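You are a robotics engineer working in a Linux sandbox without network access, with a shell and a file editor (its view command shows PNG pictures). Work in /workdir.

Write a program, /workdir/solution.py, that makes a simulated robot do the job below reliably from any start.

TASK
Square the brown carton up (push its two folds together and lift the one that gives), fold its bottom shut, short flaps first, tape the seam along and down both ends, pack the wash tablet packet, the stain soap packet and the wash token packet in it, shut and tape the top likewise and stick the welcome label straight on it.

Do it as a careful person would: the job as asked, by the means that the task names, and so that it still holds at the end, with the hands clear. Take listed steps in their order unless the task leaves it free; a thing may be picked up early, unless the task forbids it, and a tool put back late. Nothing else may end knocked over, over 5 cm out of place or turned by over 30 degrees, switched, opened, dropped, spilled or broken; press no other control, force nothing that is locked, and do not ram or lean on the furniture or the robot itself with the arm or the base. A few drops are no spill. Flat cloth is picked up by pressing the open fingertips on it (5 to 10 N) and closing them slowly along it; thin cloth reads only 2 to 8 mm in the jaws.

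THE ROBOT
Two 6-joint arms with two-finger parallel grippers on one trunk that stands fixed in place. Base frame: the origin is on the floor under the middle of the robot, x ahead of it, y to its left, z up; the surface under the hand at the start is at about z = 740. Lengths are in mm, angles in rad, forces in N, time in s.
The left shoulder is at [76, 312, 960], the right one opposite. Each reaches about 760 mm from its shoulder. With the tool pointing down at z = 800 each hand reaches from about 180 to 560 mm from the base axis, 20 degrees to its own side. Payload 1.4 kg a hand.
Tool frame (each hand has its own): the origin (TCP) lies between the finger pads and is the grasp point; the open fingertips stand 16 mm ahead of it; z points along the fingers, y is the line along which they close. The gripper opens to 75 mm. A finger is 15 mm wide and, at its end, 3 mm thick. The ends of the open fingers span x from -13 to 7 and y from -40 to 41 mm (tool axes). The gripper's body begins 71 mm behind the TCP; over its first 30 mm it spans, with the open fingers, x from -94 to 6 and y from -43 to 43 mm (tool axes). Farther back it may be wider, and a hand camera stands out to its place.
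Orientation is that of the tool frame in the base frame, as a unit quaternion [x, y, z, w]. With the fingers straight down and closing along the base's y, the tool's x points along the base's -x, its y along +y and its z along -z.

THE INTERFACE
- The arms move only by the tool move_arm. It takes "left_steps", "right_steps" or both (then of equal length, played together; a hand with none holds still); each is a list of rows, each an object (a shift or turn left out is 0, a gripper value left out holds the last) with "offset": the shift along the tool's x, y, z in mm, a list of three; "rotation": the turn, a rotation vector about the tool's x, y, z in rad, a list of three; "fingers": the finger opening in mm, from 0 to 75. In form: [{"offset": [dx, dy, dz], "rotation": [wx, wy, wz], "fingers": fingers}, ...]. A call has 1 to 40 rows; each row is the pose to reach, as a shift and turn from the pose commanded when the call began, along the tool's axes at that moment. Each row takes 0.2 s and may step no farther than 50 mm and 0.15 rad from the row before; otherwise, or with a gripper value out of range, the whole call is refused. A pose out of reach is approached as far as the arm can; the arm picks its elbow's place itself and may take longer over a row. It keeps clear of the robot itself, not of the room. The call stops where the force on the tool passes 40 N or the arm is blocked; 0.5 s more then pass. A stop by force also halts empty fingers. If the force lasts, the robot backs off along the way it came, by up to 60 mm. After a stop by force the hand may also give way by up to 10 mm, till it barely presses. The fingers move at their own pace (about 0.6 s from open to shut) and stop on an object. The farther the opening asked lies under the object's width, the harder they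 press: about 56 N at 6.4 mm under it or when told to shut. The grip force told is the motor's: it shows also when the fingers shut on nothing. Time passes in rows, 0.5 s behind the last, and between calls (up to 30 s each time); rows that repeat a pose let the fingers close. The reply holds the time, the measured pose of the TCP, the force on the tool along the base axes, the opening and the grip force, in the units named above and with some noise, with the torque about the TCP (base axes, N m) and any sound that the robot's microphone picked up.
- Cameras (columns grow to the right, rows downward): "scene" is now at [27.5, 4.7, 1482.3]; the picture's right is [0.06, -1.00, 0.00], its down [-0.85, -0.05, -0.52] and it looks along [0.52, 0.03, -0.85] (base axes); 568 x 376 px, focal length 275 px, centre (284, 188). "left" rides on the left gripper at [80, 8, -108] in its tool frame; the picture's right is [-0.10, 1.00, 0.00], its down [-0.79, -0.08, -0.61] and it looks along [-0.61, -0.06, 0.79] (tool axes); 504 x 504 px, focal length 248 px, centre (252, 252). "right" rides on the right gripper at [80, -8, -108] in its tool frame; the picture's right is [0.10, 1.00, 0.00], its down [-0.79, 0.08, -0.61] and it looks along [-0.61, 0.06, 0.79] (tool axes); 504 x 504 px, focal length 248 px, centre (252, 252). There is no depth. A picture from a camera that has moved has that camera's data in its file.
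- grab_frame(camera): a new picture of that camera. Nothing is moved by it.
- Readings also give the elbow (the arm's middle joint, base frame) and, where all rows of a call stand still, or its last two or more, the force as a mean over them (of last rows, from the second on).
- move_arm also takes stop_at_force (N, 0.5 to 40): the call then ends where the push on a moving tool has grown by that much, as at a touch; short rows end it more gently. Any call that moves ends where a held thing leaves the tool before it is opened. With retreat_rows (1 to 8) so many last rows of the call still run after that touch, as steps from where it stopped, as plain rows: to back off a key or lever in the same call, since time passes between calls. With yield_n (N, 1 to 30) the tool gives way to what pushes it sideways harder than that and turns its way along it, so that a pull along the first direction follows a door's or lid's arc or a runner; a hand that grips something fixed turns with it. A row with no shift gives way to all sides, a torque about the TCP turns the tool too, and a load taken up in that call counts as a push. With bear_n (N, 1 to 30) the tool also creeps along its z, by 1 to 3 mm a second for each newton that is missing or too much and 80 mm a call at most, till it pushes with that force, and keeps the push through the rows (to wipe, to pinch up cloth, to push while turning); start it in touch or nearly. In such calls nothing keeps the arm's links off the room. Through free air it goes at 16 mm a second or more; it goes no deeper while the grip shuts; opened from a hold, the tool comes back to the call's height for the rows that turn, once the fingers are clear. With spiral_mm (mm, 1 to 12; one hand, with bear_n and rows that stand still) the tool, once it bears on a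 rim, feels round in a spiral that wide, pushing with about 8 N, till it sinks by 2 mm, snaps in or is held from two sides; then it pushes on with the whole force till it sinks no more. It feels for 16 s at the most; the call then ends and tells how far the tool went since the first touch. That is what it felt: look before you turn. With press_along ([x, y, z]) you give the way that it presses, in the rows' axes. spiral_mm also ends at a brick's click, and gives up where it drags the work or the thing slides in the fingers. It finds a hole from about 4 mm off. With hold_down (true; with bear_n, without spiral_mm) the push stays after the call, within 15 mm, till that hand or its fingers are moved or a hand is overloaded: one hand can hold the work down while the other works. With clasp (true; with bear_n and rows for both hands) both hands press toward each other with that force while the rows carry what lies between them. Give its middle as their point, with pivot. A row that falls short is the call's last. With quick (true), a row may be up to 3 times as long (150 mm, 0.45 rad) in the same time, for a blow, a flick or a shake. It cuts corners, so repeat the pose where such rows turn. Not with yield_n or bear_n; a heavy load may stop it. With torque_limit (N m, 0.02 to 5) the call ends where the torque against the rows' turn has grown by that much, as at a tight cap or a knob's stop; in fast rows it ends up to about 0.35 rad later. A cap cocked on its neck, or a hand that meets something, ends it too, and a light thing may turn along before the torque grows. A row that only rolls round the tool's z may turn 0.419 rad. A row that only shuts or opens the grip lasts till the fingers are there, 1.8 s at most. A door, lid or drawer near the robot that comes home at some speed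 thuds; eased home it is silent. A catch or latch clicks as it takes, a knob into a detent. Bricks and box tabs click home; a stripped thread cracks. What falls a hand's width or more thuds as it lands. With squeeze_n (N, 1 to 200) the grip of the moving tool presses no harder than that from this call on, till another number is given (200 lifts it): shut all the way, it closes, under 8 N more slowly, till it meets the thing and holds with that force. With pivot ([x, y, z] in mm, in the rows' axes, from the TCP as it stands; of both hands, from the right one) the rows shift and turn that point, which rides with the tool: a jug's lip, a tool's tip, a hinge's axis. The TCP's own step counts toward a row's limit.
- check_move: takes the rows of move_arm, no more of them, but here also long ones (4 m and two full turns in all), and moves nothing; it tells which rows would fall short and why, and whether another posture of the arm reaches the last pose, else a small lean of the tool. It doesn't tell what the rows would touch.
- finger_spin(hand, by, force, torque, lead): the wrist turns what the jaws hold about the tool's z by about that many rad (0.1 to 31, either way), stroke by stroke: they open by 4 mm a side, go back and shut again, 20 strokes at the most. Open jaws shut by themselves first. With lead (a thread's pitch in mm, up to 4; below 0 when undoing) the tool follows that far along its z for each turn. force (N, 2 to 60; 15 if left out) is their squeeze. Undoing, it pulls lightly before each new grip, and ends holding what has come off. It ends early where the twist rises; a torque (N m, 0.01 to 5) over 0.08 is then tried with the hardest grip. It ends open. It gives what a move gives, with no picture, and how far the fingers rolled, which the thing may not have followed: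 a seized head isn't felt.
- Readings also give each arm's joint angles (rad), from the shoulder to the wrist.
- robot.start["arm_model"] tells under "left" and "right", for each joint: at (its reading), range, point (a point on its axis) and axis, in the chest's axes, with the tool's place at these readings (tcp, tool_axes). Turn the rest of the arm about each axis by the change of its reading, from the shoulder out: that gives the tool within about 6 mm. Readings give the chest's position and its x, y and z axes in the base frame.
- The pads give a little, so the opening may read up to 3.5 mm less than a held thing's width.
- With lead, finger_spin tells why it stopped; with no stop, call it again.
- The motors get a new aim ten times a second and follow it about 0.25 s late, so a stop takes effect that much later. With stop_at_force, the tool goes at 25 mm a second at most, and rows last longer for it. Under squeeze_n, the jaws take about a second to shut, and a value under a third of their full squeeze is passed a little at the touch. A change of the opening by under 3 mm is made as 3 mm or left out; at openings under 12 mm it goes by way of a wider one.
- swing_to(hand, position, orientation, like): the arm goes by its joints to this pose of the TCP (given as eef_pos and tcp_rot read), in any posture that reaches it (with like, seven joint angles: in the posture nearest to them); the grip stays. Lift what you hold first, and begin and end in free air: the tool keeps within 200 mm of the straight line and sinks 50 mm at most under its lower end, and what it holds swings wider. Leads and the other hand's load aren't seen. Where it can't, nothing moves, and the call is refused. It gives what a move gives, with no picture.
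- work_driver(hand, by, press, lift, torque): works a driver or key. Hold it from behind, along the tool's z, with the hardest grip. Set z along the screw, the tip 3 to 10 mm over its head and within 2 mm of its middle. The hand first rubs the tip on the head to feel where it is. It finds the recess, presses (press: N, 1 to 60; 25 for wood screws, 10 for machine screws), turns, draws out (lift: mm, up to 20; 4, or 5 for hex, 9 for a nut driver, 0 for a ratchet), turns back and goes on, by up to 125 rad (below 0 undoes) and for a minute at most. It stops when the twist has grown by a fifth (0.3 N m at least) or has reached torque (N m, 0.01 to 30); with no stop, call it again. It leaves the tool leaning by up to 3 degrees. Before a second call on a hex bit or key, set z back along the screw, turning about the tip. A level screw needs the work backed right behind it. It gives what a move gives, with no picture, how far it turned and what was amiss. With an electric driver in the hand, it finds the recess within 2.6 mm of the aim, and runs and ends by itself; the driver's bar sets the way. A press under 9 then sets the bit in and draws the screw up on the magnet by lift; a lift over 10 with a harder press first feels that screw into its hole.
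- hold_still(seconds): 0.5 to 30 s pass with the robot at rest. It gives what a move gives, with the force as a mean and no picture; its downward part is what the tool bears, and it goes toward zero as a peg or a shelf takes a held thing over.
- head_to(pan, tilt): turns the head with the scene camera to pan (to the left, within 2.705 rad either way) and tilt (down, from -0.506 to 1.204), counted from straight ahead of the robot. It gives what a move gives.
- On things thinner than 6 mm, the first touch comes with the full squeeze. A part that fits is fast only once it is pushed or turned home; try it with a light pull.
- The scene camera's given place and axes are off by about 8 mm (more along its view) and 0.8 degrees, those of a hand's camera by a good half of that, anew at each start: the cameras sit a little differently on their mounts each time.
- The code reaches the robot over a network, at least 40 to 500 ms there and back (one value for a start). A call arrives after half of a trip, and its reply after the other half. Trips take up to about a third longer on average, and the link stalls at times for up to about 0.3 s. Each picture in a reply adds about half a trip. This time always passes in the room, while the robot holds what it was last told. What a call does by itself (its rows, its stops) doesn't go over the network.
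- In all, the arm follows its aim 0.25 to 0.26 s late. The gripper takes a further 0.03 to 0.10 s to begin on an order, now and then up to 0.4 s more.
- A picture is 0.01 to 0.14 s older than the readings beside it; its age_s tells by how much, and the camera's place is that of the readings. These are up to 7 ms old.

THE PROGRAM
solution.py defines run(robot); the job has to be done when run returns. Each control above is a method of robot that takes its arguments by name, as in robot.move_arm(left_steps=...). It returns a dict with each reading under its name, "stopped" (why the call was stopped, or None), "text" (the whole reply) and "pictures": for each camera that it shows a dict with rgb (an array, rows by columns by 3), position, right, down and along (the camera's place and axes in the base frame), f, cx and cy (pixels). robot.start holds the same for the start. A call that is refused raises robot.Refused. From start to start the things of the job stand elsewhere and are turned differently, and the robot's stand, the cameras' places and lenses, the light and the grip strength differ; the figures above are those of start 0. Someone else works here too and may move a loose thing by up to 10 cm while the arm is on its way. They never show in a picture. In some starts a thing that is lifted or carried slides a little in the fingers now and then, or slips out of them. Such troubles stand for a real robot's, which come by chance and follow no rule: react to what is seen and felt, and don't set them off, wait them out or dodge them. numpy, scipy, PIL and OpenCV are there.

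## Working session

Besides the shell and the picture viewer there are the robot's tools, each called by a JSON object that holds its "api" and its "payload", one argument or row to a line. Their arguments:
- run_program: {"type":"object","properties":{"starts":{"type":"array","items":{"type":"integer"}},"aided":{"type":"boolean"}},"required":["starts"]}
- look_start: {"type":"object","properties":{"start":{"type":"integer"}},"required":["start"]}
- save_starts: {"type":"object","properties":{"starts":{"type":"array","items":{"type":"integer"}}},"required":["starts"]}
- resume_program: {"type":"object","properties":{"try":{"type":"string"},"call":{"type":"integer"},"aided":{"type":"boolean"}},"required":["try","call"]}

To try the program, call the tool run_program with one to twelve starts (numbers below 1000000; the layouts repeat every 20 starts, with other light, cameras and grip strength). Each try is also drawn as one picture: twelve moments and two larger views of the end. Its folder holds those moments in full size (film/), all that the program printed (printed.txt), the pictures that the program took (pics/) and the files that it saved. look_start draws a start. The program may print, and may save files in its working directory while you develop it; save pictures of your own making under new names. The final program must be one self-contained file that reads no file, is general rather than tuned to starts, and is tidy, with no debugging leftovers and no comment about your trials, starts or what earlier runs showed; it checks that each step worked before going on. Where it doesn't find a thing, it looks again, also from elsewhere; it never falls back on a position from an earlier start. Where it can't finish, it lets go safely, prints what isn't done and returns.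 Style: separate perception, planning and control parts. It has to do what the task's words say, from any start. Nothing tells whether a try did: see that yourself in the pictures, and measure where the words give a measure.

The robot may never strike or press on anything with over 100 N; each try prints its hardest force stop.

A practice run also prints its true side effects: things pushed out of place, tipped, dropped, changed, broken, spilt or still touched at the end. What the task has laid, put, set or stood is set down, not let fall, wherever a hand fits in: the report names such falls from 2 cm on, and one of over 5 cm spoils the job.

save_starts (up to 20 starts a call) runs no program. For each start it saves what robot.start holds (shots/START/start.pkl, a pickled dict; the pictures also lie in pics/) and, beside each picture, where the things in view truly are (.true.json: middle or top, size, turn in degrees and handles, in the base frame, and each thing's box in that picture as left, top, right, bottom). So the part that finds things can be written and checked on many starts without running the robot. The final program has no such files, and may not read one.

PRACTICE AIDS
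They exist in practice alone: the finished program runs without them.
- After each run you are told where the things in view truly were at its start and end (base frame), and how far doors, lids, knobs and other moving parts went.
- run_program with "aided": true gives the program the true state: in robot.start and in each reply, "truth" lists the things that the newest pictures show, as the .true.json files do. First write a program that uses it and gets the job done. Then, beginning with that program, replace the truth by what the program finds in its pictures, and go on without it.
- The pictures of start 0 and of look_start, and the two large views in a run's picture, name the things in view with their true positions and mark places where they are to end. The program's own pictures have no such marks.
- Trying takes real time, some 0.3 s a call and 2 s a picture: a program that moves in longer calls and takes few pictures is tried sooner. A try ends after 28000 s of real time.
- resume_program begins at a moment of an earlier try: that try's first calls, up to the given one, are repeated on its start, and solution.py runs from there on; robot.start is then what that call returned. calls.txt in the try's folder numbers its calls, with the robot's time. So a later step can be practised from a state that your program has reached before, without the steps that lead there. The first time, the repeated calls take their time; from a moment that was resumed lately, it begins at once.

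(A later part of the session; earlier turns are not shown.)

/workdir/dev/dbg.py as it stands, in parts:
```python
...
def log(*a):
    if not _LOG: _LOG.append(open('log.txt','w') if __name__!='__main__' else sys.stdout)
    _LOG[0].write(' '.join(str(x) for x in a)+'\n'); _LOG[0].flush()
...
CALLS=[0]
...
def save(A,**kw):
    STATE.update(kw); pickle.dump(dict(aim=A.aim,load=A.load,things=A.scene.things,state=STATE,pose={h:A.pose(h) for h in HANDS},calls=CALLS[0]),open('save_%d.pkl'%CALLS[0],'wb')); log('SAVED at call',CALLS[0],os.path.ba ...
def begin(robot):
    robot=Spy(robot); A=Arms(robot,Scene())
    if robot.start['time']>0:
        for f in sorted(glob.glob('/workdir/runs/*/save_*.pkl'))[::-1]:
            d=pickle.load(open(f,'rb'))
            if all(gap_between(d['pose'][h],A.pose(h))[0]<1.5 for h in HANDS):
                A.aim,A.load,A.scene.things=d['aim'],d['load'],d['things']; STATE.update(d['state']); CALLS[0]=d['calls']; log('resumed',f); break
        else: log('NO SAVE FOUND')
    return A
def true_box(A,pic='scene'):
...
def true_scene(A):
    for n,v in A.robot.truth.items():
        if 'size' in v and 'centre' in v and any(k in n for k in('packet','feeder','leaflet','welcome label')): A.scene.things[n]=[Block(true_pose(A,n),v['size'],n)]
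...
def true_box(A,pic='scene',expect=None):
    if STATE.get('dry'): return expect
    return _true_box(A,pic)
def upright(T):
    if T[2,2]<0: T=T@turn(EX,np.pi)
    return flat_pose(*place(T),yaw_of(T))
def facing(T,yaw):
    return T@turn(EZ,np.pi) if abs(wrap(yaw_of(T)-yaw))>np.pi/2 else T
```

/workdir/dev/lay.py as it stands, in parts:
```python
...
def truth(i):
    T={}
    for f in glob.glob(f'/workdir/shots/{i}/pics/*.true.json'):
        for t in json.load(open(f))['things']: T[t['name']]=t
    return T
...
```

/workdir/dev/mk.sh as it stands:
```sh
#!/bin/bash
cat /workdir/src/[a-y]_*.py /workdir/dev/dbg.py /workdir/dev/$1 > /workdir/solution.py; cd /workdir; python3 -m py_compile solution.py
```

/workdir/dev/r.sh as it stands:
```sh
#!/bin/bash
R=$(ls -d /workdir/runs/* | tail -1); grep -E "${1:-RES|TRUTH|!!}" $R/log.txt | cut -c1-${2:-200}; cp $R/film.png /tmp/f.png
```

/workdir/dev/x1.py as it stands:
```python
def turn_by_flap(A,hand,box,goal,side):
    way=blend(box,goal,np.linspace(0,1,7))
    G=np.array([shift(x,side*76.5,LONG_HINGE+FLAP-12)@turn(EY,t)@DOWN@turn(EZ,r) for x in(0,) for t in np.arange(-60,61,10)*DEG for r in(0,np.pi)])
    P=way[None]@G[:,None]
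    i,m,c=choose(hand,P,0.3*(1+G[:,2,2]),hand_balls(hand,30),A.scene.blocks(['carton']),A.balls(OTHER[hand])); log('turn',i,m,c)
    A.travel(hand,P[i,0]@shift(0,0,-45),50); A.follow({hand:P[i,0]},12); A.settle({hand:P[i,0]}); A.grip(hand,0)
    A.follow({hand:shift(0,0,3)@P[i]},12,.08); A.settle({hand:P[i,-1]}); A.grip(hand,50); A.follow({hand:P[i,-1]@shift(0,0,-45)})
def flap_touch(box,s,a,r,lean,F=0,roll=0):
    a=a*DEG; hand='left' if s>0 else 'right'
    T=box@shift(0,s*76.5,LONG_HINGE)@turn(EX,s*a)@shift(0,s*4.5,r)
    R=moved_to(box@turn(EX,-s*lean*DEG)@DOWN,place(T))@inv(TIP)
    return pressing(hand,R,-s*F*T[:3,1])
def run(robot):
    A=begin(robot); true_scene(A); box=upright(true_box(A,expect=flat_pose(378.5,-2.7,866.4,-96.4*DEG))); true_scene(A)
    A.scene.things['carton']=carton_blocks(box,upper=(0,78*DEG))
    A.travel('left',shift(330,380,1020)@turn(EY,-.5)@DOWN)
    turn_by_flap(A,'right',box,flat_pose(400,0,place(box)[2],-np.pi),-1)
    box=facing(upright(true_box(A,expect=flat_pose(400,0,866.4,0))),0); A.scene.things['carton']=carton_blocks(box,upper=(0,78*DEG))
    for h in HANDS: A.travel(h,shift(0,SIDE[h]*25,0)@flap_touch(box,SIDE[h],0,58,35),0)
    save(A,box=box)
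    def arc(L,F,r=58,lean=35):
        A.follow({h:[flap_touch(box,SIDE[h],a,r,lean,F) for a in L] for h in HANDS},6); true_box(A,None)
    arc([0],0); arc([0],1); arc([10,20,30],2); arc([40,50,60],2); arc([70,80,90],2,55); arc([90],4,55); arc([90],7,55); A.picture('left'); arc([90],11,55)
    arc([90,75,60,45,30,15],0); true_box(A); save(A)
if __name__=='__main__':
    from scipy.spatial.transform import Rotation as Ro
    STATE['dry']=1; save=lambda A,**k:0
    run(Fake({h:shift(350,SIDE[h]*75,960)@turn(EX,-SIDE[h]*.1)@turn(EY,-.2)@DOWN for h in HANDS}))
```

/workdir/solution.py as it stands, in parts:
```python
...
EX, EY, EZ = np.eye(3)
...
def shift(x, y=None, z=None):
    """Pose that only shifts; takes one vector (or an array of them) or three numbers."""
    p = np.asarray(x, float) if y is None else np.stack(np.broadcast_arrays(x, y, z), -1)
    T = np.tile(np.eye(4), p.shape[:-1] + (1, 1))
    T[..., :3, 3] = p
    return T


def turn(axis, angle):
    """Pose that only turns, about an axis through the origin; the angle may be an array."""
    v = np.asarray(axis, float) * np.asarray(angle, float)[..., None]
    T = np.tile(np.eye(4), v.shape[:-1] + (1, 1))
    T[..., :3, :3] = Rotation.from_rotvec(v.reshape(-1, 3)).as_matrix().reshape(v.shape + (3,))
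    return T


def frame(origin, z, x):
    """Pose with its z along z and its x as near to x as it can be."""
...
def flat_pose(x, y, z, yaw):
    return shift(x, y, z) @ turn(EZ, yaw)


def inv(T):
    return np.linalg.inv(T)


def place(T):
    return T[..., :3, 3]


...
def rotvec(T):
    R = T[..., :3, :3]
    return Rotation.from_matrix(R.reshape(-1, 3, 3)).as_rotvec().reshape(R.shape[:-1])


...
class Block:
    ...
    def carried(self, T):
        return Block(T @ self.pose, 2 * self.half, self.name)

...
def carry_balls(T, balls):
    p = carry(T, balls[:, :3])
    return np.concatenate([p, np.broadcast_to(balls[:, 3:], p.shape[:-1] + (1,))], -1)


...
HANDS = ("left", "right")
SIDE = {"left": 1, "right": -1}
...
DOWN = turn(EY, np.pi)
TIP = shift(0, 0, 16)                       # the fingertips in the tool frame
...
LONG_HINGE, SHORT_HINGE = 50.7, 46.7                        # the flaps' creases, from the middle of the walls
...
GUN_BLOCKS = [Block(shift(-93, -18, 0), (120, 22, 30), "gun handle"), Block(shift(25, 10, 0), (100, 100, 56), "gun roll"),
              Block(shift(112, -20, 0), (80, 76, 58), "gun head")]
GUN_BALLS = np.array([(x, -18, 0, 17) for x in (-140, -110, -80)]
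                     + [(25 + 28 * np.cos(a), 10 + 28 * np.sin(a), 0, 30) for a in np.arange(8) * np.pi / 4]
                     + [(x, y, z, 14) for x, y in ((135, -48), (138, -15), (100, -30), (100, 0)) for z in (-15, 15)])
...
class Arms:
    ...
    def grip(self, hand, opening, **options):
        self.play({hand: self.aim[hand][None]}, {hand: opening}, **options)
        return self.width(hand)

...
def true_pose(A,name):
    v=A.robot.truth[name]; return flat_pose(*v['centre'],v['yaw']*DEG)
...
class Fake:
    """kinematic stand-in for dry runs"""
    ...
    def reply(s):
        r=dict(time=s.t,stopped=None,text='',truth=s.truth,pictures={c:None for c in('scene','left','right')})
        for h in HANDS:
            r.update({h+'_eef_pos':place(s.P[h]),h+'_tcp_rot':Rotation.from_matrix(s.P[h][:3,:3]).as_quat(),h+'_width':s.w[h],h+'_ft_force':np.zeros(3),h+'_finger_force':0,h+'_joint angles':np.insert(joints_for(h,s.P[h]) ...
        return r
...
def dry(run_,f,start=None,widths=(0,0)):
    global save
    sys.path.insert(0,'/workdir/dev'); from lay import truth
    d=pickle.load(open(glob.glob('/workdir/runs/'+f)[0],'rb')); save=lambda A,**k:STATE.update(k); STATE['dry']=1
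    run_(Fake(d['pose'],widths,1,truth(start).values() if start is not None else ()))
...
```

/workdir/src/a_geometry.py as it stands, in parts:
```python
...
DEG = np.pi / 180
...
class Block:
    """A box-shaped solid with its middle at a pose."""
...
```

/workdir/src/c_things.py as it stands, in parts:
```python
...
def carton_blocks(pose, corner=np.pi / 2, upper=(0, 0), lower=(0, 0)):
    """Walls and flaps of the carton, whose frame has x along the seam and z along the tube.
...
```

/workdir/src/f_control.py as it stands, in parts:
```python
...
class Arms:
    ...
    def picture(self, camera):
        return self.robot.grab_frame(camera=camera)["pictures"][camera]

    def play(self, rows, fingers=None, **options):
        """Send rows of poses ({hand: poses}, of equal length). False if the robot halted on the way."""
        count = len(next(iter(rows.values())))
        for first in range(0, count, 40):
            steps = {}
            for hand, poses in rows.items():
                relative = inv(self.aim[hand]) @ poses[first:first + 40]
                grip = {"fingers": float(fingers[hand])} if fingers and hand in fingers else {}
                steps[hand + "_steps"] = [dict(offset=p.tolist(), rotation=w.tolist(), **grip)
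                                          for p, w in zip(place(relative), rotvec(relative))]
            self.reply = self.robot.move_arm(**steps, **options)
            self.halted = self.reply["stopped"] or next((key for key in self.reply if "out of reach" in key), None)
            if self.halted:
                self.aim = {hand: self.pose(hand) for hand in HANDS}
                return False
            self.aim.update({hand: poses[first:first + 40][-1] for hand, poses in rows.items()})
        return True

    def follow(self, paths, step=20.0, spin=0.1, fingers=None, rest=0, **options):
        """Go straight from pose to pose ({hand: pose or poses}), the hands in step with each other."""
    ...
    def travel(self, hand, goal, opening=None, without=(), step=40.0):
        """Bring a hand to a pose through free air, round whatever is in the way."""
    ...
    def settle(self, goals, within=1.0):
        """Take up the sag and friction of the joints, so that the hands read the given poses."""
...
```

{"api": "resume_program", "payload": {
  "try": "027_start8",
  "call": 69,
  "aided": true
}}

```text
start 8: the program crashed; ended at 150 s after 16 calls; force stops 0; side effects: none; picture: runs/031_start8/film.png
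truly, at the start (base frame, mm): brown carton middle [476.0, 97.0, 742.0], turned -90.0 degrees; wash tablet packet middle [575.0, 414.0, 758.0], turned -31.0 degrees; brown carton inside top [431.0, 97.0, 818.0], turned -90.0 degrees; stain soap packet middle [348.0, 355.0, 755.0], turned 94.0 degrees; wash token packet middle [683.0, 122.0, 755.0], turned -36.0 degrees; welcome label middle [590.0, -235.0, 815.0], turned -90.0 degrees; brown carton back bottom flap middle [387.0, -53.0, 751.0], turned to 0.0 degrees (shut 90.0, open 0.0); brown carton left bottom flap middle [391.0, 132.0, 748.0], turned to 0.0 degrees (shut 90.0, open 0.0); brown carton left wall middle [476.0, 132.0, 748.0], turned to 2.0 degrees (shut 90.0, open 0.0); brown carton front bottom flap middle [387.0, 97.0, 742.0], turned to 0.0 degrees (shut 90.0, open 0.0); brown carton back wall middle [476.0, -53.0, 751.0], turned to 178.0 degrees (shut 90.0, open 0.0); brown carton left top flap middle [561.0, 132.0, 748.0], turned to 0.0 degrees (shut 90.0, open 0.0); brown carton front top flap middle [565.0, 97.0, 742.0], turned to 0.0 degrees (shut 90.0, open 0.0); brown carton back top flap middle [564.0, -53.0, 751.0], turned to 0.0 degrees (shut 90.0, open 0.0)
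truly, at the end (base frame, mm): brown carton middle [400.0, 79.0, 866.0], turned -180.0 degrees; wash tablet packet middle [575.0, 414.0, 758.0], turned -31.0 degrees; brown carton inside top [401.0, 2.0, 911.0], turned -180.0 degrees; stain soap packet middle [334.0, 328.0, 755.0], turned 95.0 degrees; wash token packet middle [683.0, 122.0, 755.0], turned -36.0 degrees; welcome label middle [590.0, -235.0, 815.0], turned -90.0 degrees; brown carton front bottom flap middle [400.0, 79.0, 955.0], turned to 0.3 degrees (shut 90.0, open 0.0); brown carton back bottom flap middle [395.0, -74.0, 955.0], turned to 0.0 degrees (shut 90.0, open 0.0); brown carton back wall middle [395.0, -74.0, 866.0], turned to 92.6 degrees (shut 90.0, open 0.0); brown carton right bottom flap middle [322.0, 1.0, 924.0], turned to 74.3 degrees (shut 90.0, open 0.0); brown carton left bottom flap middle [472.0, 4.0, 919.0], turned to 81.4 degrees (shut 90.0, open 0.0); brown carton left wall middle [509.0, 3.0, 866.0], turned to 87.4 degrees (shut 90.0, open 0.0); brown carton right wall middle [286.0, 2.0, 866.0], turned to 87.4 degrees (shut 90.0, open 0.0); brown carton front top flap middle [400.0, 78.0, 778.0], turned to 1.4 degrees (shut 90.0, open 0.0); brown carton back top flap middle [395.0, -74.0, 778.0], turned to 0.4 degrees (shut 90.0, open 0.0); brown carton left top flap middle [509.0, 3.0, 782.0], turned to 0.0 degrees (shut 90.0, open 0.0)
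truly, parts that move: brown carton back bottom flap turns from 90 (shut) to 0 (open) degrees: 0 at the start, 0 to 0 on the way, 0 at the end; brown carton left bottom flap turns from 90 (shut) to 0 (open) degrees: 0 at the start, 0 to 81.5 on the way, 81.4 at the end; brown carton left wall turns from 90 (shut) to 0 (open) degrees: 2 at the start, 2 to 88.6 on the way, 87.4 at the end; brown carton front bottom flap turns from 90 (shut) to 0 (open) degrees: 0 at the start, -1 to 0.3 on the way, 0.3 at the end; brown carton back wall turns from 90 (shut) to 0 (open) degrees: 178 at the start, 91.4 to 178 on the way, 92.6 at the end; brown carton left top flap turns from 90 (shut) to 0 (open) degrees: 0 at the start, 0 to 0 on the way, 0 at the end; brown carton front top flap turns from 90 (shut) to 0 (open) degrees: 0 at the start, 0 to 2 on the way, 1.4 at the end; brown carton back top flap turns from 90 (shut) to 0 (open) degrees: 0 at the start, -0.1 to 0.4 on the way, 0.4 at the end
Traceback (most recent call last):
  File "solution.py", line 618, in run
    save(A,box=box)
    ~~~~^^^^^^^^^^^
  File "solution.py", line 527, in save
    STATE.update(kw); pickle.dump(dict(aim=A.aim,load=A.load,things=A.scene.things,state=STATE,pose={h:A.pose(h) for h in HANDS},calls=CALLS[0]),open('save_%d.pkl'%CALLS[0],'wb')); log('SAVED at call',CALLS[0],os.path.basename(os.getcwd()))
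                      ~~~~~~~~~~~^^^^^^^^^^^^^^^^^^^^^^^^^^^^^^^^^^^^^^^^^^^^^^^^^^^^^^^^^^^^^^^^^^^^^^^^^^^^^^^^^^^^^^^^^^^^^^^^^^^^^^^^^^^^^^^^^^^^^^^^^^^^^^^^^^^^^^^^^^^^^^^^^^
_pickle.PicklingError: Can't pickle <class '<run_path>.Block'>: import of module '<run_path>' failed
```

```bash
cd /workdir/dev; ./r.sh "." 150
```

```text
NO SAVE FOUND
BOX [378.5  -2.7 866.4] yaw -96.4 Z [  -0.   -0. -100.] W 89 FT=2 LB=82 RB=74 
   #2 t123 l [ 340  382 1011] lag [3 2 5] F [ 1 -1  0] w 0.0 m0.53 
turn 23 0.40048193751757943 105.15311074123872
   #3 t127 r [ 303  -18 1001] lag [ 3 -2  2] F [2 1 2] w 50.7 m0.75 
   #4 t129 r [305  15 974] lag [ 1 -3  4] F [-2 -2 -1] w 50.7 m0.77 
   #5 t130 r [305  17 971] lag [ 2 -3  4] F [-1  0  0] w 50.7 m0.77 
   #6 t130 r [305  18 970] lag [ 3 -3  4] F [0 1 0] w 50.7 m0.77 
   #7 t131 r [304  17 968] lag [ 3 -4  3] F [1 0 1] w 50.7 m0.77 
   #8 t133 r [303  18 968] lag [ 2 -3  2] F [1 0 0] w 2.7 m0.77 
   #9 t139 r [411  73 972] lag [-1 -3 -1] F [-1 -1 -2] w 2.7 m0.41 
   #10 t140 r [412  76 971] lag [-1 -3 -1] F [-1 -3 -2] w 2.7 m0.39 
   #11 t140 r [412  77 970] lag [-1 -2 -1] F [1 1 2] w 2.7 m0.40 
   #12 t142 r [414  79 972] lag [ 1 -1  2] F [2 1 1] w 50.0 m0.40 
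   #13 t143 r [379  74 995] lag [ 1 -2 -3] F [2 1 0] w 50.0 m0.39 
BOX [397.5   2.5 866.4] yaw -179.6 Z [  -0.   -0. -100.] W 87 FT=1 LB=81 RB=74 
   #15 t146 l [399 111 978] lag [2 2 3] F [-2 -1 -1] w 0.0 m0.38 
   #16 t150 r [ 399 -104  981] lag [1 0 6] F [0 0 2] w 0.0 m0.37 
```

```bash
cd /workdir/dev; python3 - <<'E'
s=open('dbg.py').read()
s=s.replace("things=A.scene.things,state","things={k:[(b.pose,2*b.half,b.name) for b in v] for k,v in A.scene.things.items()},state")
s=s.replace("A.aim,A.load,A.scene.things=d['aim'],d['load'],d['things'];","A.aim,A.load,A.scene.things=d['aim'],d['load'],{k:[Block(*b) for b in v] for k,v in d['things'].items()};")
s=s.replace("        else: log('NO SAVE FOUND')","        else: log('NO SAVE FOUND'); CALLS[0]=int(os.environ.get('C0',STATE.get('c0',0)))")
open('dbg.py','w').write(s)
s=open('x1.py').read()
a=s.index("    A=begin(robot)"); b=s.index("    save(A,box=box)")
s=s[:a]+"""    STATE['c0']=85; A=begin(robot); box=facing(upright(true_box(A)),0); true_scene(A); A.scene.things['carton']=carton_blocks(box,upper=(0,78*DEG))
"""+s[b:]
open('x1.py','w').write(s)
E
rm -f ../runs/031*/save_*; ./mk.sh x1.py; tail -1 ../runs/031_start8/calls.txt
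```

```text
85 150.2 s move_arm
```

{"api": "resume_program", "payload": {
  "try": "031_start8",
  "call": 85,
  "aided": true
}}

```text
start 8: the program ran to its end; ended at 169 s after 12 calls; force stops 0; side effects: wc carton is still touched; wc carton back is still touched; wc carton back bottom is still touched; wc carton front bottom is still touched; picture: runs/032_start8/film.png
truly, at the start (base frame, mm): brown carton middle [476.0, 97.0, 742.0], turned -90.0 degrees; wash tablet packet middle [575.0, 414.0, 758.0], turned -31.0 degrees; brown carton inside top [431.0, 97.0, 818.0], turned -90.0 degrees; stain soap packet middle [348.0, 355.0, 755.0], turned 94.0 degrees; wash token packet middle [683.0, 122.0, 755.0], turned -36.0 degrees; welcome label middle [590.0, -235.0, 815.0], turned -90.0 degrees; brown carton back bottom flap middle [387.0, -53.0, 751.0], turned to 0.0 degrees (shut 90.0, open 0.0); brown carton left bottom flap middle [391.0, 132.0, 748.0], turned to 0.0 degrees (shut 90.0, open 0.0); brown carton left wall middle [476.0, 132.0, 748.0], turned to 2.0 degrees (shut 90.0, open 0.0); brown carton front bottom flap middle [387.0, 97.0, 742.0], turned to 0.0 degrees (shut 90.0, open 0.0); brown carton back wall middle [476.0, -53.0, 751.0], turned to 178.0 degrees (shut 90.0, open 0.0); brown carton left top flap middle [561.0, 132.0, 748.0], turned to 0.0 degrees (shut 90.0, open 0.0); brown carton front top flap middle [565.0, 97.0, 742.0], turned to 0.0 degrees (shut 90.0, open 0.0); brown carton back top flap middle [564.0, -53.0, 751.0], turned to 0.0 degrees (shut 90.0, open 0.0)
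truly, at the end (base frame, mm): brown carton middle [398.0, 78.0, 906.0], turned -179.0 degrees; wash tablet packet middle [575.0, 414.0, 758.0], turned -31.0 degrees; brown carton inside top [401.0, 3.0, 953.0], turned -179.0 degrees; stain soap packet middle [334.0, 328.0, 755.0], turned 95.0 degrees; wash token packet middle [683.0, 122.0, 755.0], turned -36.0 degrees; welcome label middle [590.0, -235.0, 815.0], turned -90.0 degrees; brown carton front bottom flap middle [402.0, 80.0, 995.0], turned to 1.6 degrees (shut 90.0, open 0.0); brown carton back bottom flap middle [397.0, -72.0, 1000.0], turned to 1.3 degrees (shut 90.0, open 0.0); brown carton back wall middle [394.0, -75.0, 911.0], turned to 92.4 degrees (shut 90.0, open 0.0); brown carton left bottom flap middle [472.0, 5.0, 958.0], turned to 81.3 degrees (shut 90.0, open 0.0); brown carton right bottom flap middle [323.0, 1.0, 969.0], turned to 74.3 degrees (shut 90.0, open 0.0); brown carton back top flap middle [390.0, -78.0, 822.0], turned to 0.3 degrees (shut 90.0, open 0.0); brown carton front top flap middle [394.0, 75.0, 817.0], turned to 1.4 degrees (shut 90.0, open 0.0); brown carton right wall middle [284.0, 0.0, 913.0], turned to 87.6 degrees (shut 90.0, open 0.0); brown carton left wall middle [508.0, 2.0, 904.0], turned to 87.6 degrees (shut 90.0, open 0.0); brown carton right top flap middle [280.0, -2.0, 828.0], turned to -0.0 degrees (shut 90.0, open 0.0)
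truly, parts that move: brown carton back bottom flap turns from 90 (shut) to 0 (open) degrees: 0 at the start, 0 to 9.5 on the way, 1.3 at the end; brown carton left bottom flap turns from 90 (shut) to 0 (open) degrees: 0 at the start, 0 to 81.5 on the way, 81.3 at the end; brown carton left wall turns from 90 (shut) to 0 (open) degrees: 2 at the start, 2 to 89.7 on the way, 87.6 at the end; brown carton front bottom flap turns from 90 (shut) to 0 (open) degrees: 0 at the start, -1 to 11.4 on the way, 1.6 at the end; brown carton back wall turns from 90 (shut) to 0 (open) degrees: 178 at the start, 90.3 to 178 on the way, 92.4 at the end; brown carton left top flap turns from 90 (shut) to 0 (open) degrees: 0 at the start, 0 to 0 on the way, 0 at the end; brown carton front top flap turns from 90 (shut) to 0 (open) degrees: 0 at the start, 0 to 2 on the way, 1.4 at the end; brown carton back top flap turns from 90 (shut) to 0 (open) degrees: 0 at the start, -0.1 to 0.4 on the way, 0.3 at the end
```

```bash
cd /workdir/dev; ./r.sh "." 150
```

```text
NO SAVE FOUND
BOX [397.5   2.5 866.4] yaw -179.6 Z [   0.   -0. -100.] W 87 FT=1 LB=81 RB=74 
SAVED at call 86 032_start8
   #87 t152 l [396  84 976] lag [-1  0  1] F [-2  1  0] w 0.0 m0.41 
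   #87 t152 r [397 -82 973] lag [-1 -3 -2] F [ 1 -1  1] w 0.0 m0.40 
BOX [397.5   2.5 866.4] yaw -179.6 Z [  -0.   -0. -100.] W 87 FT=1 LB=81 RB=74 
   #88 t153 l [397  80 978] lag [0 0 1] F [ 4 -1  1] w 0.0 m0.42 
   #88 t153 r [398 -79 974] lag [ 0 -4 -2] F [-1  1  0] w 0.0 m0.40 
BOX [397.5   2.5 866.4] yaw -179.6 Z [   0.   -0. -100.] W 87 FT=1 LB=81 RB=74 
   #89 t155 l [395  66 976] lag [-1 16  7] F [-2  6  3] w 0.0 m0.44 
   #89 t155 r [401 -67 966] lag [  4 -22  -3] F [-1 -6  2] w 0.0 m0.43 
BOX [399.8   2.8 866.4] yaw 179.8 Z [   0.   -0. -100.] W 90 BB=9 FB=11 FT=1 LB=81 RB=75 
   #90 t157 l [397  67 956] lag [ 0 36 11] F [ 4 12 11] w 0.0 m0.45 
   #90 t157 r [401 -67 951] lag [  4 -42   6] F [  2 -12   9] w 0.0 m0.45 
BOX [399.7   3.  866.4] yaw 179.9 Z [  -0.   -0. -100.] W 90 BB=10 FB=11 FT=2 LB=81 RB=75 
   #91 t159 l [397  73 922] lag [ 1 45  9] F [-4 13  9] w 0.0 m0.49 
   #91 t159 r [401 -72 916] lag [  4 -48   2] F [  0 -14   7] w 0.0 m0.49 
BOX [399.9   4.  866.4] yaw 179.9 Z [  -0.    0. -100.] W 90 BB=1 FB=2 FT=2 LB=81 RB=74 
   #92 t160 l [397  74 922] lag [ 2 41 17] F [ 2 12 13] w 0.0 m0.50 
   #92 t160 r [401 -72 915] lag [  6 -44  11] F [  2 -13  11] w 0.0 m0.49 
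BOX [399.9   4.  866.4] yaw 179.9 Z [  -0.    0. -100.] W 90 BB=1 FB=2 FT=2 LB=81 RB=74 
   #93 t162 l [396  74 921] lag [ 4 35 28] F [ 2 13 16] w 0.0 m0.50 
   #93 t162 r [401 -72 915] lag [  8 -38  22] F [  1 -13  14] w 0.0 m0.49 
BOX [399.9   4.  866.4] yaw 179.9 Z [  -0.    0. -100.] W 90 BB=1 FB=2 FT=2 LB=81 RB=74 
   #95 t163 l [396  74 920] lag [ 7 25 42] F [ 1 13 19] w 0.0 m0.50 
   #95 t163 r [401 -72 914] lag [ 11 -29  37] F [ -1 -14  18] w 0.0 m0.49 
BOX [399.9   4.  866.4] yaw 179.9 Z [  -0.    0. -100.] W 90 BB=1 FB=2 FT=2 LB=81 RB=74 
   #96 t169 l [397  77 964] lag [  0   9 -10] F [ 0  2 -1] w 0.0 m0.43 
   #96 t169 r [398 -75 961] lag [  0 -12 -13] F [ 1 -1  0] w 0.0 m0.41 
BOX [395.7   1.4 908.3] yaw -179.4 Z [  -4.   -3. -100.] W 88 BB=1 FB=2 FT=1 LB=81 RB=74 
BOX [395.7   1.4 908.4] yaw -179.4 Z [  -4.   -3. -100.] W 88 BB=1 FB=2 FT=1 LB=81 RB=74 
SAVED at call 97 032_start8
```

```bash
cd /workdir/dev; python3 - <<'E'
s=open('../src/f_control.py').read()
s=s.replace('''                grip = {"fingers": float(fingers[hand])} if fingers and hand in fingers else {}
                steps[hand + "_steps"] = [dict(offset=p.tolist(), rotation=w.tolist(), **grip)
                                          for p, w in zip(place(relative), rotvec(relative))]
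''','''                steps[hand + "_steps"] = [dict(offset=p.tolist(), rotation=w.tolist())
                                          for p, w in zip(place(relative), rotvec(relative))]
                if fingers and hand in fingers:
                    ramp = np.linspace(*np.broadcast_to(fingers[hand], 2), count + 1)[1 + first:]
                    for row, opening in zip(steps[hand + "_steps"], ramp):
                        row["fingers"] = float(opening)
''').replace('''of equal length). False if the robot halted on the way."""''','''of equal length). False if the robot halted on the way.

        `fingers` gives for a hand an opening, or a first and a last one.
        """''')
open('../src/f_control.py','w').write(s)
s=open('x1.py').read()
a=s.index("def run(robot)")
open('y0.py','w').write(s[:a])
open('x2.py','w').write(s[:a]+'''def run(robot):
    STATE['c0']=69; A=begin(robot); box=facing(upright(true_box(A,expect=flat_pose(378.5,-2.7,866.4,-96.4*DEG))),-np.pi/2)@turn(EZ,np.pi/2); true_scene(A)
    def G(inset,depth): return {h:box@shift(-42,SIDE[h]*(110-inset),SHORT_HINGE-depth)@DOWN@inv(TIP) for h in HANDS}
    A.follow(G(10,-35),10); A.follow(G(18,-35),10,fingers={h:60 for h in HANDS},rest=2); A.settle(G(18,-35))
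    A.follow(G(18,15),5); true_box(A,None); A.follow(G(18,28),4); true_box(A,None)
    A.follow(G(10,28),2,fingers={h:(60,35) for h in HANDS},squeeze_n=15); true_box(A,None)
    A.follow(G(3,28),2,fingers={h:(35,16) for h in HANDS},rest=2); true_box(A,None)
    A.follow(G(2,28),2,fingers={h:11 for h in HANDS},rest=3); true_box(A,None); log(A.reply['left_finger_force'],A.reply['right_finger_force']); A.picture('left')
    A.follow(G(15,28),4,fingers={h:(11,55) for h in HANDS},squeeze_n=200); A.follow(G(15,-40),8); 
    box=facing(upright(true_box(A,expect=box@turn(EZ,-np.pi/2))),-np.pi/2)
    A.scene.things['carton']=carton_blocks(box,upper=(0,88*DEG)); save(A)
    A.travel('left',shift(330,380,1020)@turn(EY,-.5)@DOWN,0)
    turn_by_flap(A,'right',box,flat_pose(400,0,place(box)[2],-np.pi),-1)
    box=facing(upright(true_box(A,expect=flat_pose(400,0,866.4,0))),0); A.scene.things['carton']=carton_blocks(box,upper=(0,88*DEG))
    for h in HANDS: A.travel(h,shift(0,SIDE[h]*25,0)@flap_touch(box,SIDE[h],0,58,35),0)
    save(A,box=box)
    def arc(L,F,r=58,lean=35):
        A.follow({h:[flap_touch(box,SIDE[h],a,r,lean,F) for a in L] for h in HANDS},6); true_box(A,None)
    arc([0],1); arc([10,20,30],2); arc([40,50,60],2); arc([70,80,90],2,55); arc([90],4,55); arc([90],8,55); A.picture('left')
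    arc([90,75,60,45,30,15],0); true_box(A); save(A)
if __name__=='__main__':
    STATE['dry']=1; save=lambda A,**k:0
    run(Fake({h:shift(350,SIDE[h]*75,960)@turn(EX,-SIDE[h]*.1)@turn(EY,-.2)@DOWN for h in HANDS}))
''')
E
./mk.sh x2.py; cd /tmp; python3 /workdir/solution.py 2>&1 | grep -E "!!|Error|Trouble|#(1|6|9) "
```

```text
   #1 t1 l [348 101 948] lag [0 0 0] F [0 0 0] w 0 m0.17 
   #1 t1 r [326 -97 948] lag [0 0 0] F [0 0 0] w 0 m0.21 
   #6 t10 l [349 108 885] lag [0 0 0] F [0 0 0] w 16.0 m0.42 
   #6 t10 r [ 325 -104  885] lag [0 0 0] F [0 0 0] w 16.0 m0.46 
   #9 t13 l [347  96 885] lag [0 0 0] F [0 0 0] w 55.0 m0.41 
   #9 t13 r [326 -92 885] lag [0 0 0] F [0 0 0] w 55.0 m0.45 
```

{"api": "resume_program", "payload": {
  "try": "027_start8",
  "call": 69,
  "aided": true
}}

```text
start 8: the program ran to its end; ended at 190 s after 40 calls; force stops 0; side effects: none; picture: runs/033_start8/film.png
truly, at the start (base frame, mm): brown carton middle [476.0, 97.0, 742.0], turned -90.0 degrees; wash tablet packet middle [575.0, 414.0, 758.0], turned -31.0 degrees; brown carton inside top [431.0, 97.0, 818.0], turned -90.0 degrees; stain soap packet middle [348.0, 355.0, 755.0], turned 94.0 degrees; wash token packet middle [683.0, 122.0, 755.0], turned -36.0 degrees; welcome label middle [590.0, -235.0, 815.0], turned -90.0 degrees; brown carton back bottom flap middle [387.0, -53.0, 751.0], turned to 0.0 degrees (shut 90.0, open 0.0); brown carton left bottom flap middle [391.0, 132.0, 748.0], turned to 0.0 degrees (shut 90.0, open 0.0); brown carton left wall middle [476.0, 132.0, 748.0], turned to 2.0 degrees (shut 90.0, open 0.0); brown carton front bottom flap middle [387.0, 97.0, 742.0], turned to 0.0 degrees (shut 90.0, open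 0.0); brown carton back wall middle [476.0, -53.0, 751.0], turned to 178.0 degrees (shut 90.0, open 0.0); brown carton left top flap middle [561.0, 132.0, 748.0], turned to 0.0 degrees (shut 90.0, open 0.0); brown carton front top flap middle [565.0, 97.0, 742.0], turned to 0.0 degrees (shut 90.0, open 0.0); brown carton back top flap middle [564.0, -53.0, 751.0], turned to 0.0 degrees (shut 90.0, open 0.0)
truly, at the end (base frame, mm): brown carton middle [328.0, 12.0, 895.0], turned -140.0 degrees; wash tablet packet middle [575.0, 414.0, 758.0], turned -31.0 degrees; stain soap packet middle [334.0, 328.0, 755.0], turned 95.0 degrees; wash token packet middle [683.0, 122.0, 755.0], turned -36.0 degrees; welcome label middle [590.0, -235.0, 815.0], turned -90.0 degrees; brown carton front bottom flap middle [385.0, -57.0, 894.0], turned to 1.9 degrees (shut 90.0, open 0.0); brown carton front top flap middle [271.0, 80.0, 895.0], turned to 0.5 degrees (shut 90.0, open 0.0); brown carton left wall middle [412.0, 81.0, 818.0], turned to 87.4 degrees (shut 90.0, open 0.0); brown carton left top flap middle [357.0, 146.0, 818.0], turned to 1.3 degrees (shut 90.0, open 0.0); brown carton right wall middle [239.0, -62.0, 818.0], turned to 87.4 degrees (shut 90.0, open 0.0); brown carton back bottom flap middle [380.0, -61.0, 742.0], turned to 0.8 degrees (shut 90.0, open 0.0); brown carton back top flap middle [266.0, 76.0, 743.0], turned to 1.3 degrees (shut 90.0, open 0.0); brown carton right top flap middle [186.0, 5.0, 819.0], turned to 1.4 degrees (shut 90.0, open 0.0); label feeder middle [616.0, -235.0, 777.0], turned -90.0 degrees; red tape gun middle [504.0, -388.0, 769.0], turned -2.0 degrees
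truly, parts that move: brown carton back bottom flap turns from 90 (shut) to 0 (open) degrees: 0 at the start, -0.1 to 0.8 on the way, 0.8 at the end; brown carton left bottom flap turns from 90 (shut) to 0 (open) degrees: 0 at the start, 0 to 162.6 on the way, 91.6 at the end; brown carton left wall turns from 90 (shut) to 0 (open) degrees: 2 at the start, 2 to 88.6 on the way, 87.4 at the end; brown carton front bottom flap turns from 90 (shut) to 0 (open) degrees: 0 at the start, -15.3 to 2.7 on the way, 1.9 at the end; brown carton back wall turns from 90 (shut) to 0 (open) degrees: 178 at the start, 91.4 to 178 on the way, 92.6 at the end; brown carton left top flap turns from 90 (shut) to 0 (open) degrees: 0 at the start, 0 to 2.5 on the way, 1.3 at the end; brown carton front top flap turns from 90 (shut) to 0 (open) degrees: 0 at the start, 0 to 2 on the way, 0.5 at the end; brown carton back top flap turns from 90 (shut) to 0 (open) degrees: 0 at the start, 0 to 1.3 on the way, 1.3 at the end
```

```bash
cd /workdir/dev; ./r.sh "." 130 | awk 'NR<32 || /BOX|SAVED|#(9[5-9]|10)/'
```

```text
NO SAVE FOUND
BOX [378.5  -2.7 866.4] yaw -96.4 Z [  -0.   -0. -100.] W 89 FT=2 LB=82 RB=74 
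   #71 t122 l [350 103 950] lag [2 2 2] F [-2  2 -1] w 0.0 m0.17 
   #71 t122 r [ 329 -100  950] lag [ 4 -2  1] F [2 0 0] w 0.0 m0.21 
   #72 t123 l [349  96 953] lag [2 3 5] F [0 1 0] w 60.5 m0.16 
   #72 t123 r [328 -93 951] lag [ 2 -4  3] F [-1 -1  0] w 60.5 m0.21 
   #73 t124 l [347  94 950] lag [2 2 6] F [-1  1  0] w 60.5 m0.17 
   #73 t124 r [328 -91 948] lag [ 3 -5  3] F [-2 -2 -2] w 60.5 m0.20 
   #74 t125 l [346  94 947] lag [1 3 5] F [-4  4 -3] w 60.5 m0.17 
   #74 t125 r [327 -89 948] lag [ 3 -5  3] F [0 0 0] w 60.5 m0.20 
   #75 t126 l [347  93 947] lag [2 2 4] F [0 0 0] w 60.5 m0.17 
   #75 t126 r [326 -89 948] lag [ 3 -4  3] F [-4 -2 -2] w 60.5 m0.20 
   #76 t129 l [349  94 906] lag [2 0 7] F [ 0 -1  2] w 60.5 m0.35 
   #76 t129 r [329 -88 907] lag [2 1 9] F [0 1 1] w 60.5 m0.39 
BOX [378.9  -2.8 866.4] yaw -96.6 Z [  -0.   -0. -100.] W 88 FT=2 LB=107 RB=98 
   #77 t131 l [348  94 896] lag [ 1  1 11] F [1 0 3] w 60.5 m0.39 
   #77 t131 r [328 -90 895] lag [2 0 9] F [ 0 -1  1] w 60.5 m0.43 
BOX [378.9  -2.8 866.4] yaw -96.6 Z [  -0.   -0. -100.] W 88 FT=2 LB=119 RB=112 
   #78 t133 l [349  95 892] lag [ 1 -7  7] F [-3  1  1] w 37.1 m0.42 
   #78 t133 r [329 -91 890] lag [4 6 5] F [-2 -1 -1] w 35.4 m0.47 
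BOX [380.2   0.5 866.4] yaw -96.3 Z [   0.   -0. -100.] W 88 LB=127 RB=126 
   #79 t136 l [350 103 892] lag [ 1 -5  7] F [-1 -1  0] w 15.3 m0.42 stopped in row 6 (right hand): the held thing left the tool; 
   #79 t136 r [ 330 -100  890] lag [5 4 5] F [ 1  0 -1] w 16.0 m0.47 stopped in row 6 (right hand): the held thing left the tool; 
BOX [380.9   0.8 866.4] yaw -95.6 Z [  -0.    0. -100.] W 88 LB=154 RB=152 
   #80 t138 l [350 105 892] lag [ 1 -4  7] F [-1  0  0] w 11.2 m0.41 stopped in row 4 (right hand): the held thing left the tool; 
   #80 t138 r [ 330 -100  891] lag [5 5 5] F [1 1 1] w 15.0 m0.46 stopped in row 4 (right hand): the held thing left the tool; the
BOX [380.9   1.4 866.6] yaw -95.6 Z [  -0.    0. -100.] W 88 LB=162 RB=153 
5.5 1.7
   #82 t139 l [348  97 890] lag [1 0 5] F [1 0 2] w 55.4 m0.41 
   #82 t139 r [327 -92 888] lag [1 0 3] F [-4 -2  0] w 54.4 m0.45 
   #83 t142 l [347  97 950] lag [-1  0 -4] F [-1  0 -2] w 55.4 m0.16 
BOX [381.    1.6 866.4] yaw -95.5 Z [   0.    0. -100.] W 88 LB=93 RB=91 
SAVED at call 84 033_start8
   #95 t164 r [412  78 972] lag [-2  3  3] F [0 1 3] w 2.4 m0.40 
   #96 t165 r [413  76 968] lag [-2  1  0] F [1 1 0] w 50.3 m0.40 
   #97 t166 r [376  75 989] lag [ -2  -1 -10] F [ 1  0 -1] w 50.3 m0.39 
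BOX [395.5   4.  866.4] yaw -179.4 Z [  -0.   -0. -100.] W 87 LB=93 RB=91 
   #99 t169 l [395 112 973] lag [ 0  2 -2] F [-2  0 -1] w 0.0 m0.40 
   #100 t173 r [ 412  -95 1009] lag [16  7 33] F [ 4 -4  9] w 3.1 m0.42 
SAVED at call 100 033_start8
   #101 t175 l [394  84 977] lag [-1  3  0] F [-1  1  0] w 0.0 m0.43 
   #101 t175 r [ 410  -67 1010] lag [14  6 33] F [ 2 -3  8] w 3.1 m0.43 
BOX [333.1 -21.8 888.8] yaw -144.8 Z [-67.  66. -35.] W 87 FB=-7 LB=92 LT=2 RB=90 RT=2 
   #102 t177 l [396  53 971] lag [1 2 2] F [-3  2 -1] w 0.0 m0.46 
   #102 t177 r [ 409  -34 1011] lag [13  8 43] F [ 0 -4  9] w 3.1 m0.42 
BOX [331.    5.5 894.3] yaw -143.1 Z [-70.  60. -39.] W 87 LB=92 LT=2 RB=90 RT=2 
   #103 t179 l [408  46 948] lag [13 14  3] F [1 3 2] w 0.0 m0.47 
   #103 t179 r [432 -30 982] lag [37 -6 37] F [ 5 -7  8] w 4.1 m0.44 
BOX [336.3  17.9 880. ] yaw -135.1 Z [-77.  60. -22.] W 87 LB=92 LT=2 RB=90 RT=2 
   #104 t181 l [414  43 929] lag [20 13 16] F [2 5 9] w 0.0 m0.50 
   #104 t181 r [447 -32 943] lag [ 53 -10  30] F [ 9 -7  8] w 4.8 m0.47 
BOX [339.   23.6 863.5] yaw -127.5 Z [-81.  58.  -5.] W 87 FB=3 LB=92 LT=1 RB=90 RT=2 
   #105 t182 l [399  35 910] lag [6 1 5] F [0 1 0] w 0.0 m0.52 stopped in row 2 (right hand): the held thing left the tool; the co
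   #105 t182 r [402 -27 906] lag [ 8 -1  1] F [2 1 1] w 0.0 m0.49 stopped in row 2 (right hand): the held thing left the tool; the
BOX [325.5   9.7 818.4] yaw -140.3 Z [-64.  77.   0.] W 87 BT=1 FB=2 LB=92 LT=1 RB=89 RT=1 
   #106 t184 l [397  37 906] lag [ 7 -6 17] F [0 0 5] w 0.0 m0.52 
   #106 t184 r [394 -31 897] lag [4 4 8] F [0 0 1] w 0.0 m0.50 
BOX [325.3   9.6 818.5] yaw -140.4 Z [-64.  77.   0.] W 88 BT=1 FB=2 LB=92 LT=1 RB=89 RT=1 
   #108 t189 l [394  70 970] lag [-1  0 -5] F [ 0 -1  0] w 0.0 m0.45 
   #108 t189 r [396 -61 970] lag [ 0  1 -4] F [2 0 0] w 0.0 m0.44 
BOX [325.5   9.8 818.5] yaw -140.4 Z [-64.  77.   0.] W 87 BT=1 FB=2 LB=92 LT=1 RB=89 RT=1 
BOX [325.5   9.8 818.5] yaw -140.4 Z [-64.  77.   0.] W 87 BT=1 FB=2 LB=92 LT=1 RB=89 RT=1 
SAVED at call 109 033_start8
```

```bash
cd /workdir/dev; sed -i 's/P\[i,0\]@shift(0,0,-45)/shift(0,0,50)@P[i,0]/; s/P\[i,-1\]@shift(0,0,-45)/shift(0,0,50)@P[i,-1]/' y0.py x2.py; python3 - <<'E'
s=open('/workdir/dev/x2.py').read()
a=s.index("    STATE['c0']=69"); b=s.index("    box=facing(upright(true_box(A,expect=flat_pose(400,0,866.4,0)))")
s=s[:a]+"    STATE['c0']=97; A=begin(robot); A.follow({'right':shift(0,0,45)@A.aim['right']}); A.picture('scene'); true_scene(A)\n"+s[b:]
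open('/workdir/dev/x3.py','w').write(s)
E
./mk.sh x3.py
```

```text
(no output)
```

{"api": "resume_program", "payload": {
  "try": "033_start8",
  "call": 97,
  "aided": true
}}

```text
start 8: the program ran to its end; ended at 191 s after 14 calls; force stops 0; side effects: none; picture: runs/034_start8/film.png
truly, at the start (base frame, mm): brown carton middle [476.0, 97.0, 742.0], turned -90.0 degrees; wash tablet packet middle [575.0, 414.0, 758.0], turned -31.0 degrees; brown carton inside top [431.0, 97.0, 818.0], turned -90.0 degrees; stain soap packet middle [348.0, 355.0, 755.0], turned 94.0 degrees; wash token packet middle [683.0, 122.0, 755.0], turned -36.0 degrees; welcome label middle [590.0, -235.0, 815.0], turned -90.0 degrees; brown carton back bottom flap middle [387.0, -53.0, 751.0], turned to 0.0 degrees (shut 90.0, open 0.0); brown carton left bottom flap middle [391.0, 132.0, 748.0], turned to 0.0 degrees (shut 90.0, open 0.0); brown carton left wall middle [476.0, 132.0, 748.0], turned to 2.0 degrees (shut 90.0, open 0.0); brown carton front bottom flap middle [387.0, 97.0, 742.0], turned to 0.0 degrees (shut 90.0, open 0.0); brown carton back wall middle [476.0, -53.0, 751.0], turned to 178.0 degrees (shut 90.0, open 0.0); brown carton left top flap middle [561.0, 132.0, 748.0], turned to 0.0 degrees (shut 90.0, open 0.0); brown carton front top flap middle [565.0, 97.0, 742.0], turned to 0.0 degrees (shut 90.0, open 0.0); brown carton back top flap middle [564.0, -53.0, 751.0], turned to 0.0 degrees (shut 90.0, open 0.0)
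truly, at the end (base frame, mm): brown carton middle [398.0, 29.0, 866.0], turned -179.0 degrees; wash tablet packet middle [575.0, 414.0, 758.0], turned -31.0 degrees; brown carton inside top [399.0, -48.0, 911.0], turned -179.0 degrees; stain soap packet middle [334.0, 328.0, 755.0], turned 95.0 degrees; wash token packet middle [683.0, 122.0, 755.0], turned -36.0 degrees; welcome label middle [590.0, -235.0, 815.0], turned -90.0 degrees; brown carton back bottom flap middle [393.0, -96.0, 942.0], turned to 49.4 degrees (shut 90.0, open 0.0); brown carton front bottom flap middle [398.0, 27.0, 955.0], turned to 2.6 degrees (shut 90.0, open 0.0); brown carton right bottom flap middle [322.0, -50.0, 913.0], turned to 90.9 degrees (shut 90.0, open 0.0); brown carton left bottom flap middle [470.0, -46.0, 911.0], turned to 93.3 degrees (shut 90.0, open 0.0); brown carton back wall middle [394.0, -125.0, 866.0], turned to 92.6 degrees (shut 90.0, open 0.0); brown carton right wall middle [284.0, -49.0, 866.0], turned to 87.4 degrees (shut 90.0, open 0.0); brown carton front top flap middle [398.0, 30.0, 778.0], turned to -1.2 degrees (shut 90.0, open 0.0); brown carton back top flap middle [394.0, -124.0, 778.0], turned to 1.8 degrees (shut 90.0, open 0.0); brown carton right top flap middle [284.0, -49.0, 782.0], turned to -0.0 degrees (shut 90.0, open 0.0); brown carton left top flap middle [508.0, -47.0, 782.0], turned to 0.0 degrees (shut 90.0, open 0.0)
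truly, parts that move: brown carton back bottom flap turns from 90 (shut) to 0 (open) degrees: 0 at the start, 0 to 90.3 on the way, 49.4 at the end; brown carton left bottom flap turns from 90 (shut) to 0 (open) degrees: 0 at the start, 0 to 162.6 on the way, 93.3 at the end; brown carton left wall turns from 90 (shut) to 0 (open) degrees: 2 at the start, 2 to 88.6 on the way, 87.4 at the end; brown carton front bottom flap turns from 90 (shut) to 0 (open) degrees: 0 at the start, -0.6 to 13.8 on the way, 2.6 at the end; brown carton back wall turns from 90 (shut) to 0 (open) degrees: 178 at the start, 91.4 to 178 on the way, 92.6 at the end; brown carton left top flap turns from 90 (shut) to 0 (open) degrees: 0 at the start, 0 to 0 on the way, 0 at the end; brown carton front top flap turns from 90 (shut) to 0 (open) degrees: 0 at the start, -5.5 to 2 on the way, -1.2 at the end; brown carton back top flap turns from 90 (shut) to 0 (open) degrees: 0 at the start, 0 to 9.3 on the way, 1.8 at the end
```

```bash
cd /workdir/dev; ./r.sh "." 130 | tail -26
```

```text
   #101 t170 l [398 111 976] lag [3 1 0] F [-3  1 -1] w 0.0 m0.39 
   #102 t175 r [ 396 -100  982] lag [0 2 7] F [4 0 1] w 0.0 m0.38 
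SAVED at call 102 034_start8
   #103 t176 l [394  83 979] lag [0 1 2] F [-2  1 -1] w 0.0 m0.43 
   #103 t176 r [394 -74 982] lag [-2 -1  5] F [-5 -2 -2] w 0.0 m0.41 
BOX [395.5   4.4 866.7] yaw -179.5 Z [  -0.   -0. -100.] W 87 LB=93 RB=91 
   #104 t179 l [396  69 972] lag [ 1 19  3] F [-1  5  3] w 0.0 m0.44 
   #104 t179 r [395 -58 976] lag [  0 -15   7] F [ 1 -4  3] w 0.0 m0.44 
BOX [396.5   5.5 866.5] yaw -179.3 Z [   0.    0. -100.] W 87 BB=13 FB=11 LB=93 RB=91 
   #105 t181 l [396  57 954] lag [ 2 25 10] F [0 8 7] w 0.0 m0.46 
   #105 t181 r [395 -39 956] lag [  0 -15  12] F [ 1 -5  5] w 0.0 m0.45 
BOX [396.9  -5.7 866.1] yaw -179.7 Z [   0.    0. -100.] W 87 BB=48 BT=8 FB=14 FT=-2 LB=93 RB=91 
   #106 t182 l [397  51 923] lag [ 3 22 10] F [2 5 7] w 0.0 m0.50 
   #106 t182 r [397 -31 929] lag [  2 -10  16] F [-1 -4  5] w 0.0 m0.49 
BOX [397.7 -19.3 866.1] yaw -179.3 Z [  -0.    0. -100.] W 87 BB=80 BT=8 FB=3 FT=-5 LB=93 RB=91 
   #107 t184 l [397  51 923] lag [ 4 17 18] F [-1  6  8] w 0.0 m0.50 
   #107 t184 r [397 -30 922] lag [ 3 -4 17] F [-2 -4  3] w 0.0 m0.49 
BOX [397.6 -20.1 866.1] yaw -179.4 Z [   0.    0. -100.] W 87 BB=87 BT=9 FB=3 FT=-5 LB=93 RB=91 
   #108 t185 l [397  51 922] lag [ 7  8 33] F [ 1  7 13] w 0.0 m0.51 
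   #108 t185 r [397 -31 917] lag [ 7  4 29] F [ 0 -3  8] w 0.0 m0.49 
BOX [397.5 -20.9 866. ] yaw -179.4 Z [  -0.    0. -100.] W 87 BB=90 BT=9 FB=3 FT=-6 LB=93 RB=91 
   #110 t191 l [396  70 971] lag [ 2  0 -4] F [ 0  0 -1] w 0.0 m0.45 
   #110 t191 r [396 -60 976] lag [0 1 1] F [ 1  0 -1] w 0.0 m0.44 
BOX [395.9 -48.  866.4] yaw -179.3 Z [  -0.    0. -100.] W 87 BB=49 BT=2 FB=3 FT=-1 LB=93 RB=91 
BOX [395.9 -48.  866.4] yaw -179.3 Z [  -0.    0. -100.] W 87 BB=49 BT=2 FB=3 FT=-1 LB=93 RB=91 
SAVED at call 111 034_start8
```

```bash
cd /workdir/dev; cat >> y0.py <<'E'
def gun_grip(beta,rev,x=-50): return frame([x,-18,-6],np.array([np.sin(beta*DEG),0,-np.cos(beta*DEG)]),rev*EX)
def gun_blocks(G): return [b.carried(G) for b in GUN_BLOCKS]
def take_gun(A,G,grip):
    T=G@grip; A.scene.things['gun']=gun_blocks(G)
    A.travel('right',shift(0,0,70)@T,60); A.follow({'right':T},12); A.settle({'right':T}); A.grip('right',0,squeeze_n=200)
    del A.scene.things['gun']; A.load['right']=carry_balls(inv(grip),GUN_BALLS)
def put_gun(A,G,grip):
    T=G@grip; A.follow({'right':shift(0,0,12)@T},10); A.settle({'right':shift(0,0,12)@T}); A.follow({'right':shift(0,0,-16)@A.aim['right']},4); A.follow({'right':T},4); A.grip('right',60); A.load['right']=np.zeros((0,4))
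    A.follow({'right':shift(0,0,80)@T}); A.scene.things['gun']=gun_blocks(G)
def true_gun(A,expect,pic='scene'):
    if STATE.get('dry'): return expect
    A.picture(pic)
    if 'red tape gun' not in A.robot.truth: A.picture('right')
    g=A.robot.truth['red tape gun']; log('GUN',g['centre'],g['yaw'],g['tilt']); return true_pose(A,'red tape gun')
E
cat y0.py > x4.py; cat >> x4.py <<'E'
def run(robot):
    A=begin(robot); A.follow({h:shift(0,SIDE[h]*30,45)@A.aim[h] for h in HANDS}); box=facing(upright(true_box(A,expect=flat_pose(396,-48,866.4,0))),0); true_scene(A)
    A.follow({'right':[flap_touch(box,-1,25,62,25)]}); A.follow({'right':[flap_touch(box,-1,a,50,15,1.5) for a in(40,55,70,90)]+[flap_touch(box,-1,90,50,15,9)]},6); true_box(A,None)
    A.follow({'left':[shift(0,25,40)@flap_touch(box,1,0,60,45),shift(0,15,0)@flap_touch(box,1,0,60,45)]})
    for L,F in([0,10,20,30],3),([40,50,60],2.5),([70,80,90],2.5),([90],5):
        A.follow({'left':[flap_touch(box,1,a,60-a/12,45,F) for a in L]},6); true_box(A,None)
    A.follow({h:[flap_touch(box,SIDE[h],a,55,30+15*SIDE[h]) for a in(90,70,50,30)] for h in HANDS},8); A.follow({h:shift(0,SIDE[h]*30,45)@A.aim[h] for h in HANDS})
    box=facing(upright(true_box(A,expect=box)),0); A.scene.things['carton']=carton_blocks(box,upper=(48*DEG,90*DEG))
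    A.travel('left',shift(330,380,1020)@turn(EY,-.5)@DOWN,0); save(A,box=box)
    G0=flat_pose(504,-388,769,-2*DEG); G1=flat_pose(400,-410,769,-95*DEG)
    g=gun_grip(15,-1); take_gun(A,G0,g); A.follow({'right':shift(0,0,50)@G0@g},10); A.travel('right',shift(0,0,50)@G1@g,step=20); put_gun(A,G1,g)
    G1=true_gun(A,G1); g=gun_grip(0,1); take_gun(A,G1,g); A.follow({'right':shift(0,0,100)@G1@g},10); true_gun(A,G1); save(A,grip=g)
if __name__=='__main__': dry(run,'034*/save_111.pkl',8)
E
./mk.sh x4.py; cd /tmp; python3 /workdir/solution.py 2>&1 | grep -E "!!|Error|Trouble| m-| m0.[01]"; python3 /workdir/solution.py 2>&1 | tail -1
```

```text
   !! margin right -0.004194757969923746 [0.31, 0.52, 1.0, 1.54, 1.32, 0.33]
   #121 t21 r [ 395 -130 1013] lag [-1  1  1] F [0 0 0] w 0 m-0.00 
   #139 t55 r [ 385 -357  848] lag [-2  2  1] F [0 0 0] w 0.0 m0.54 
```

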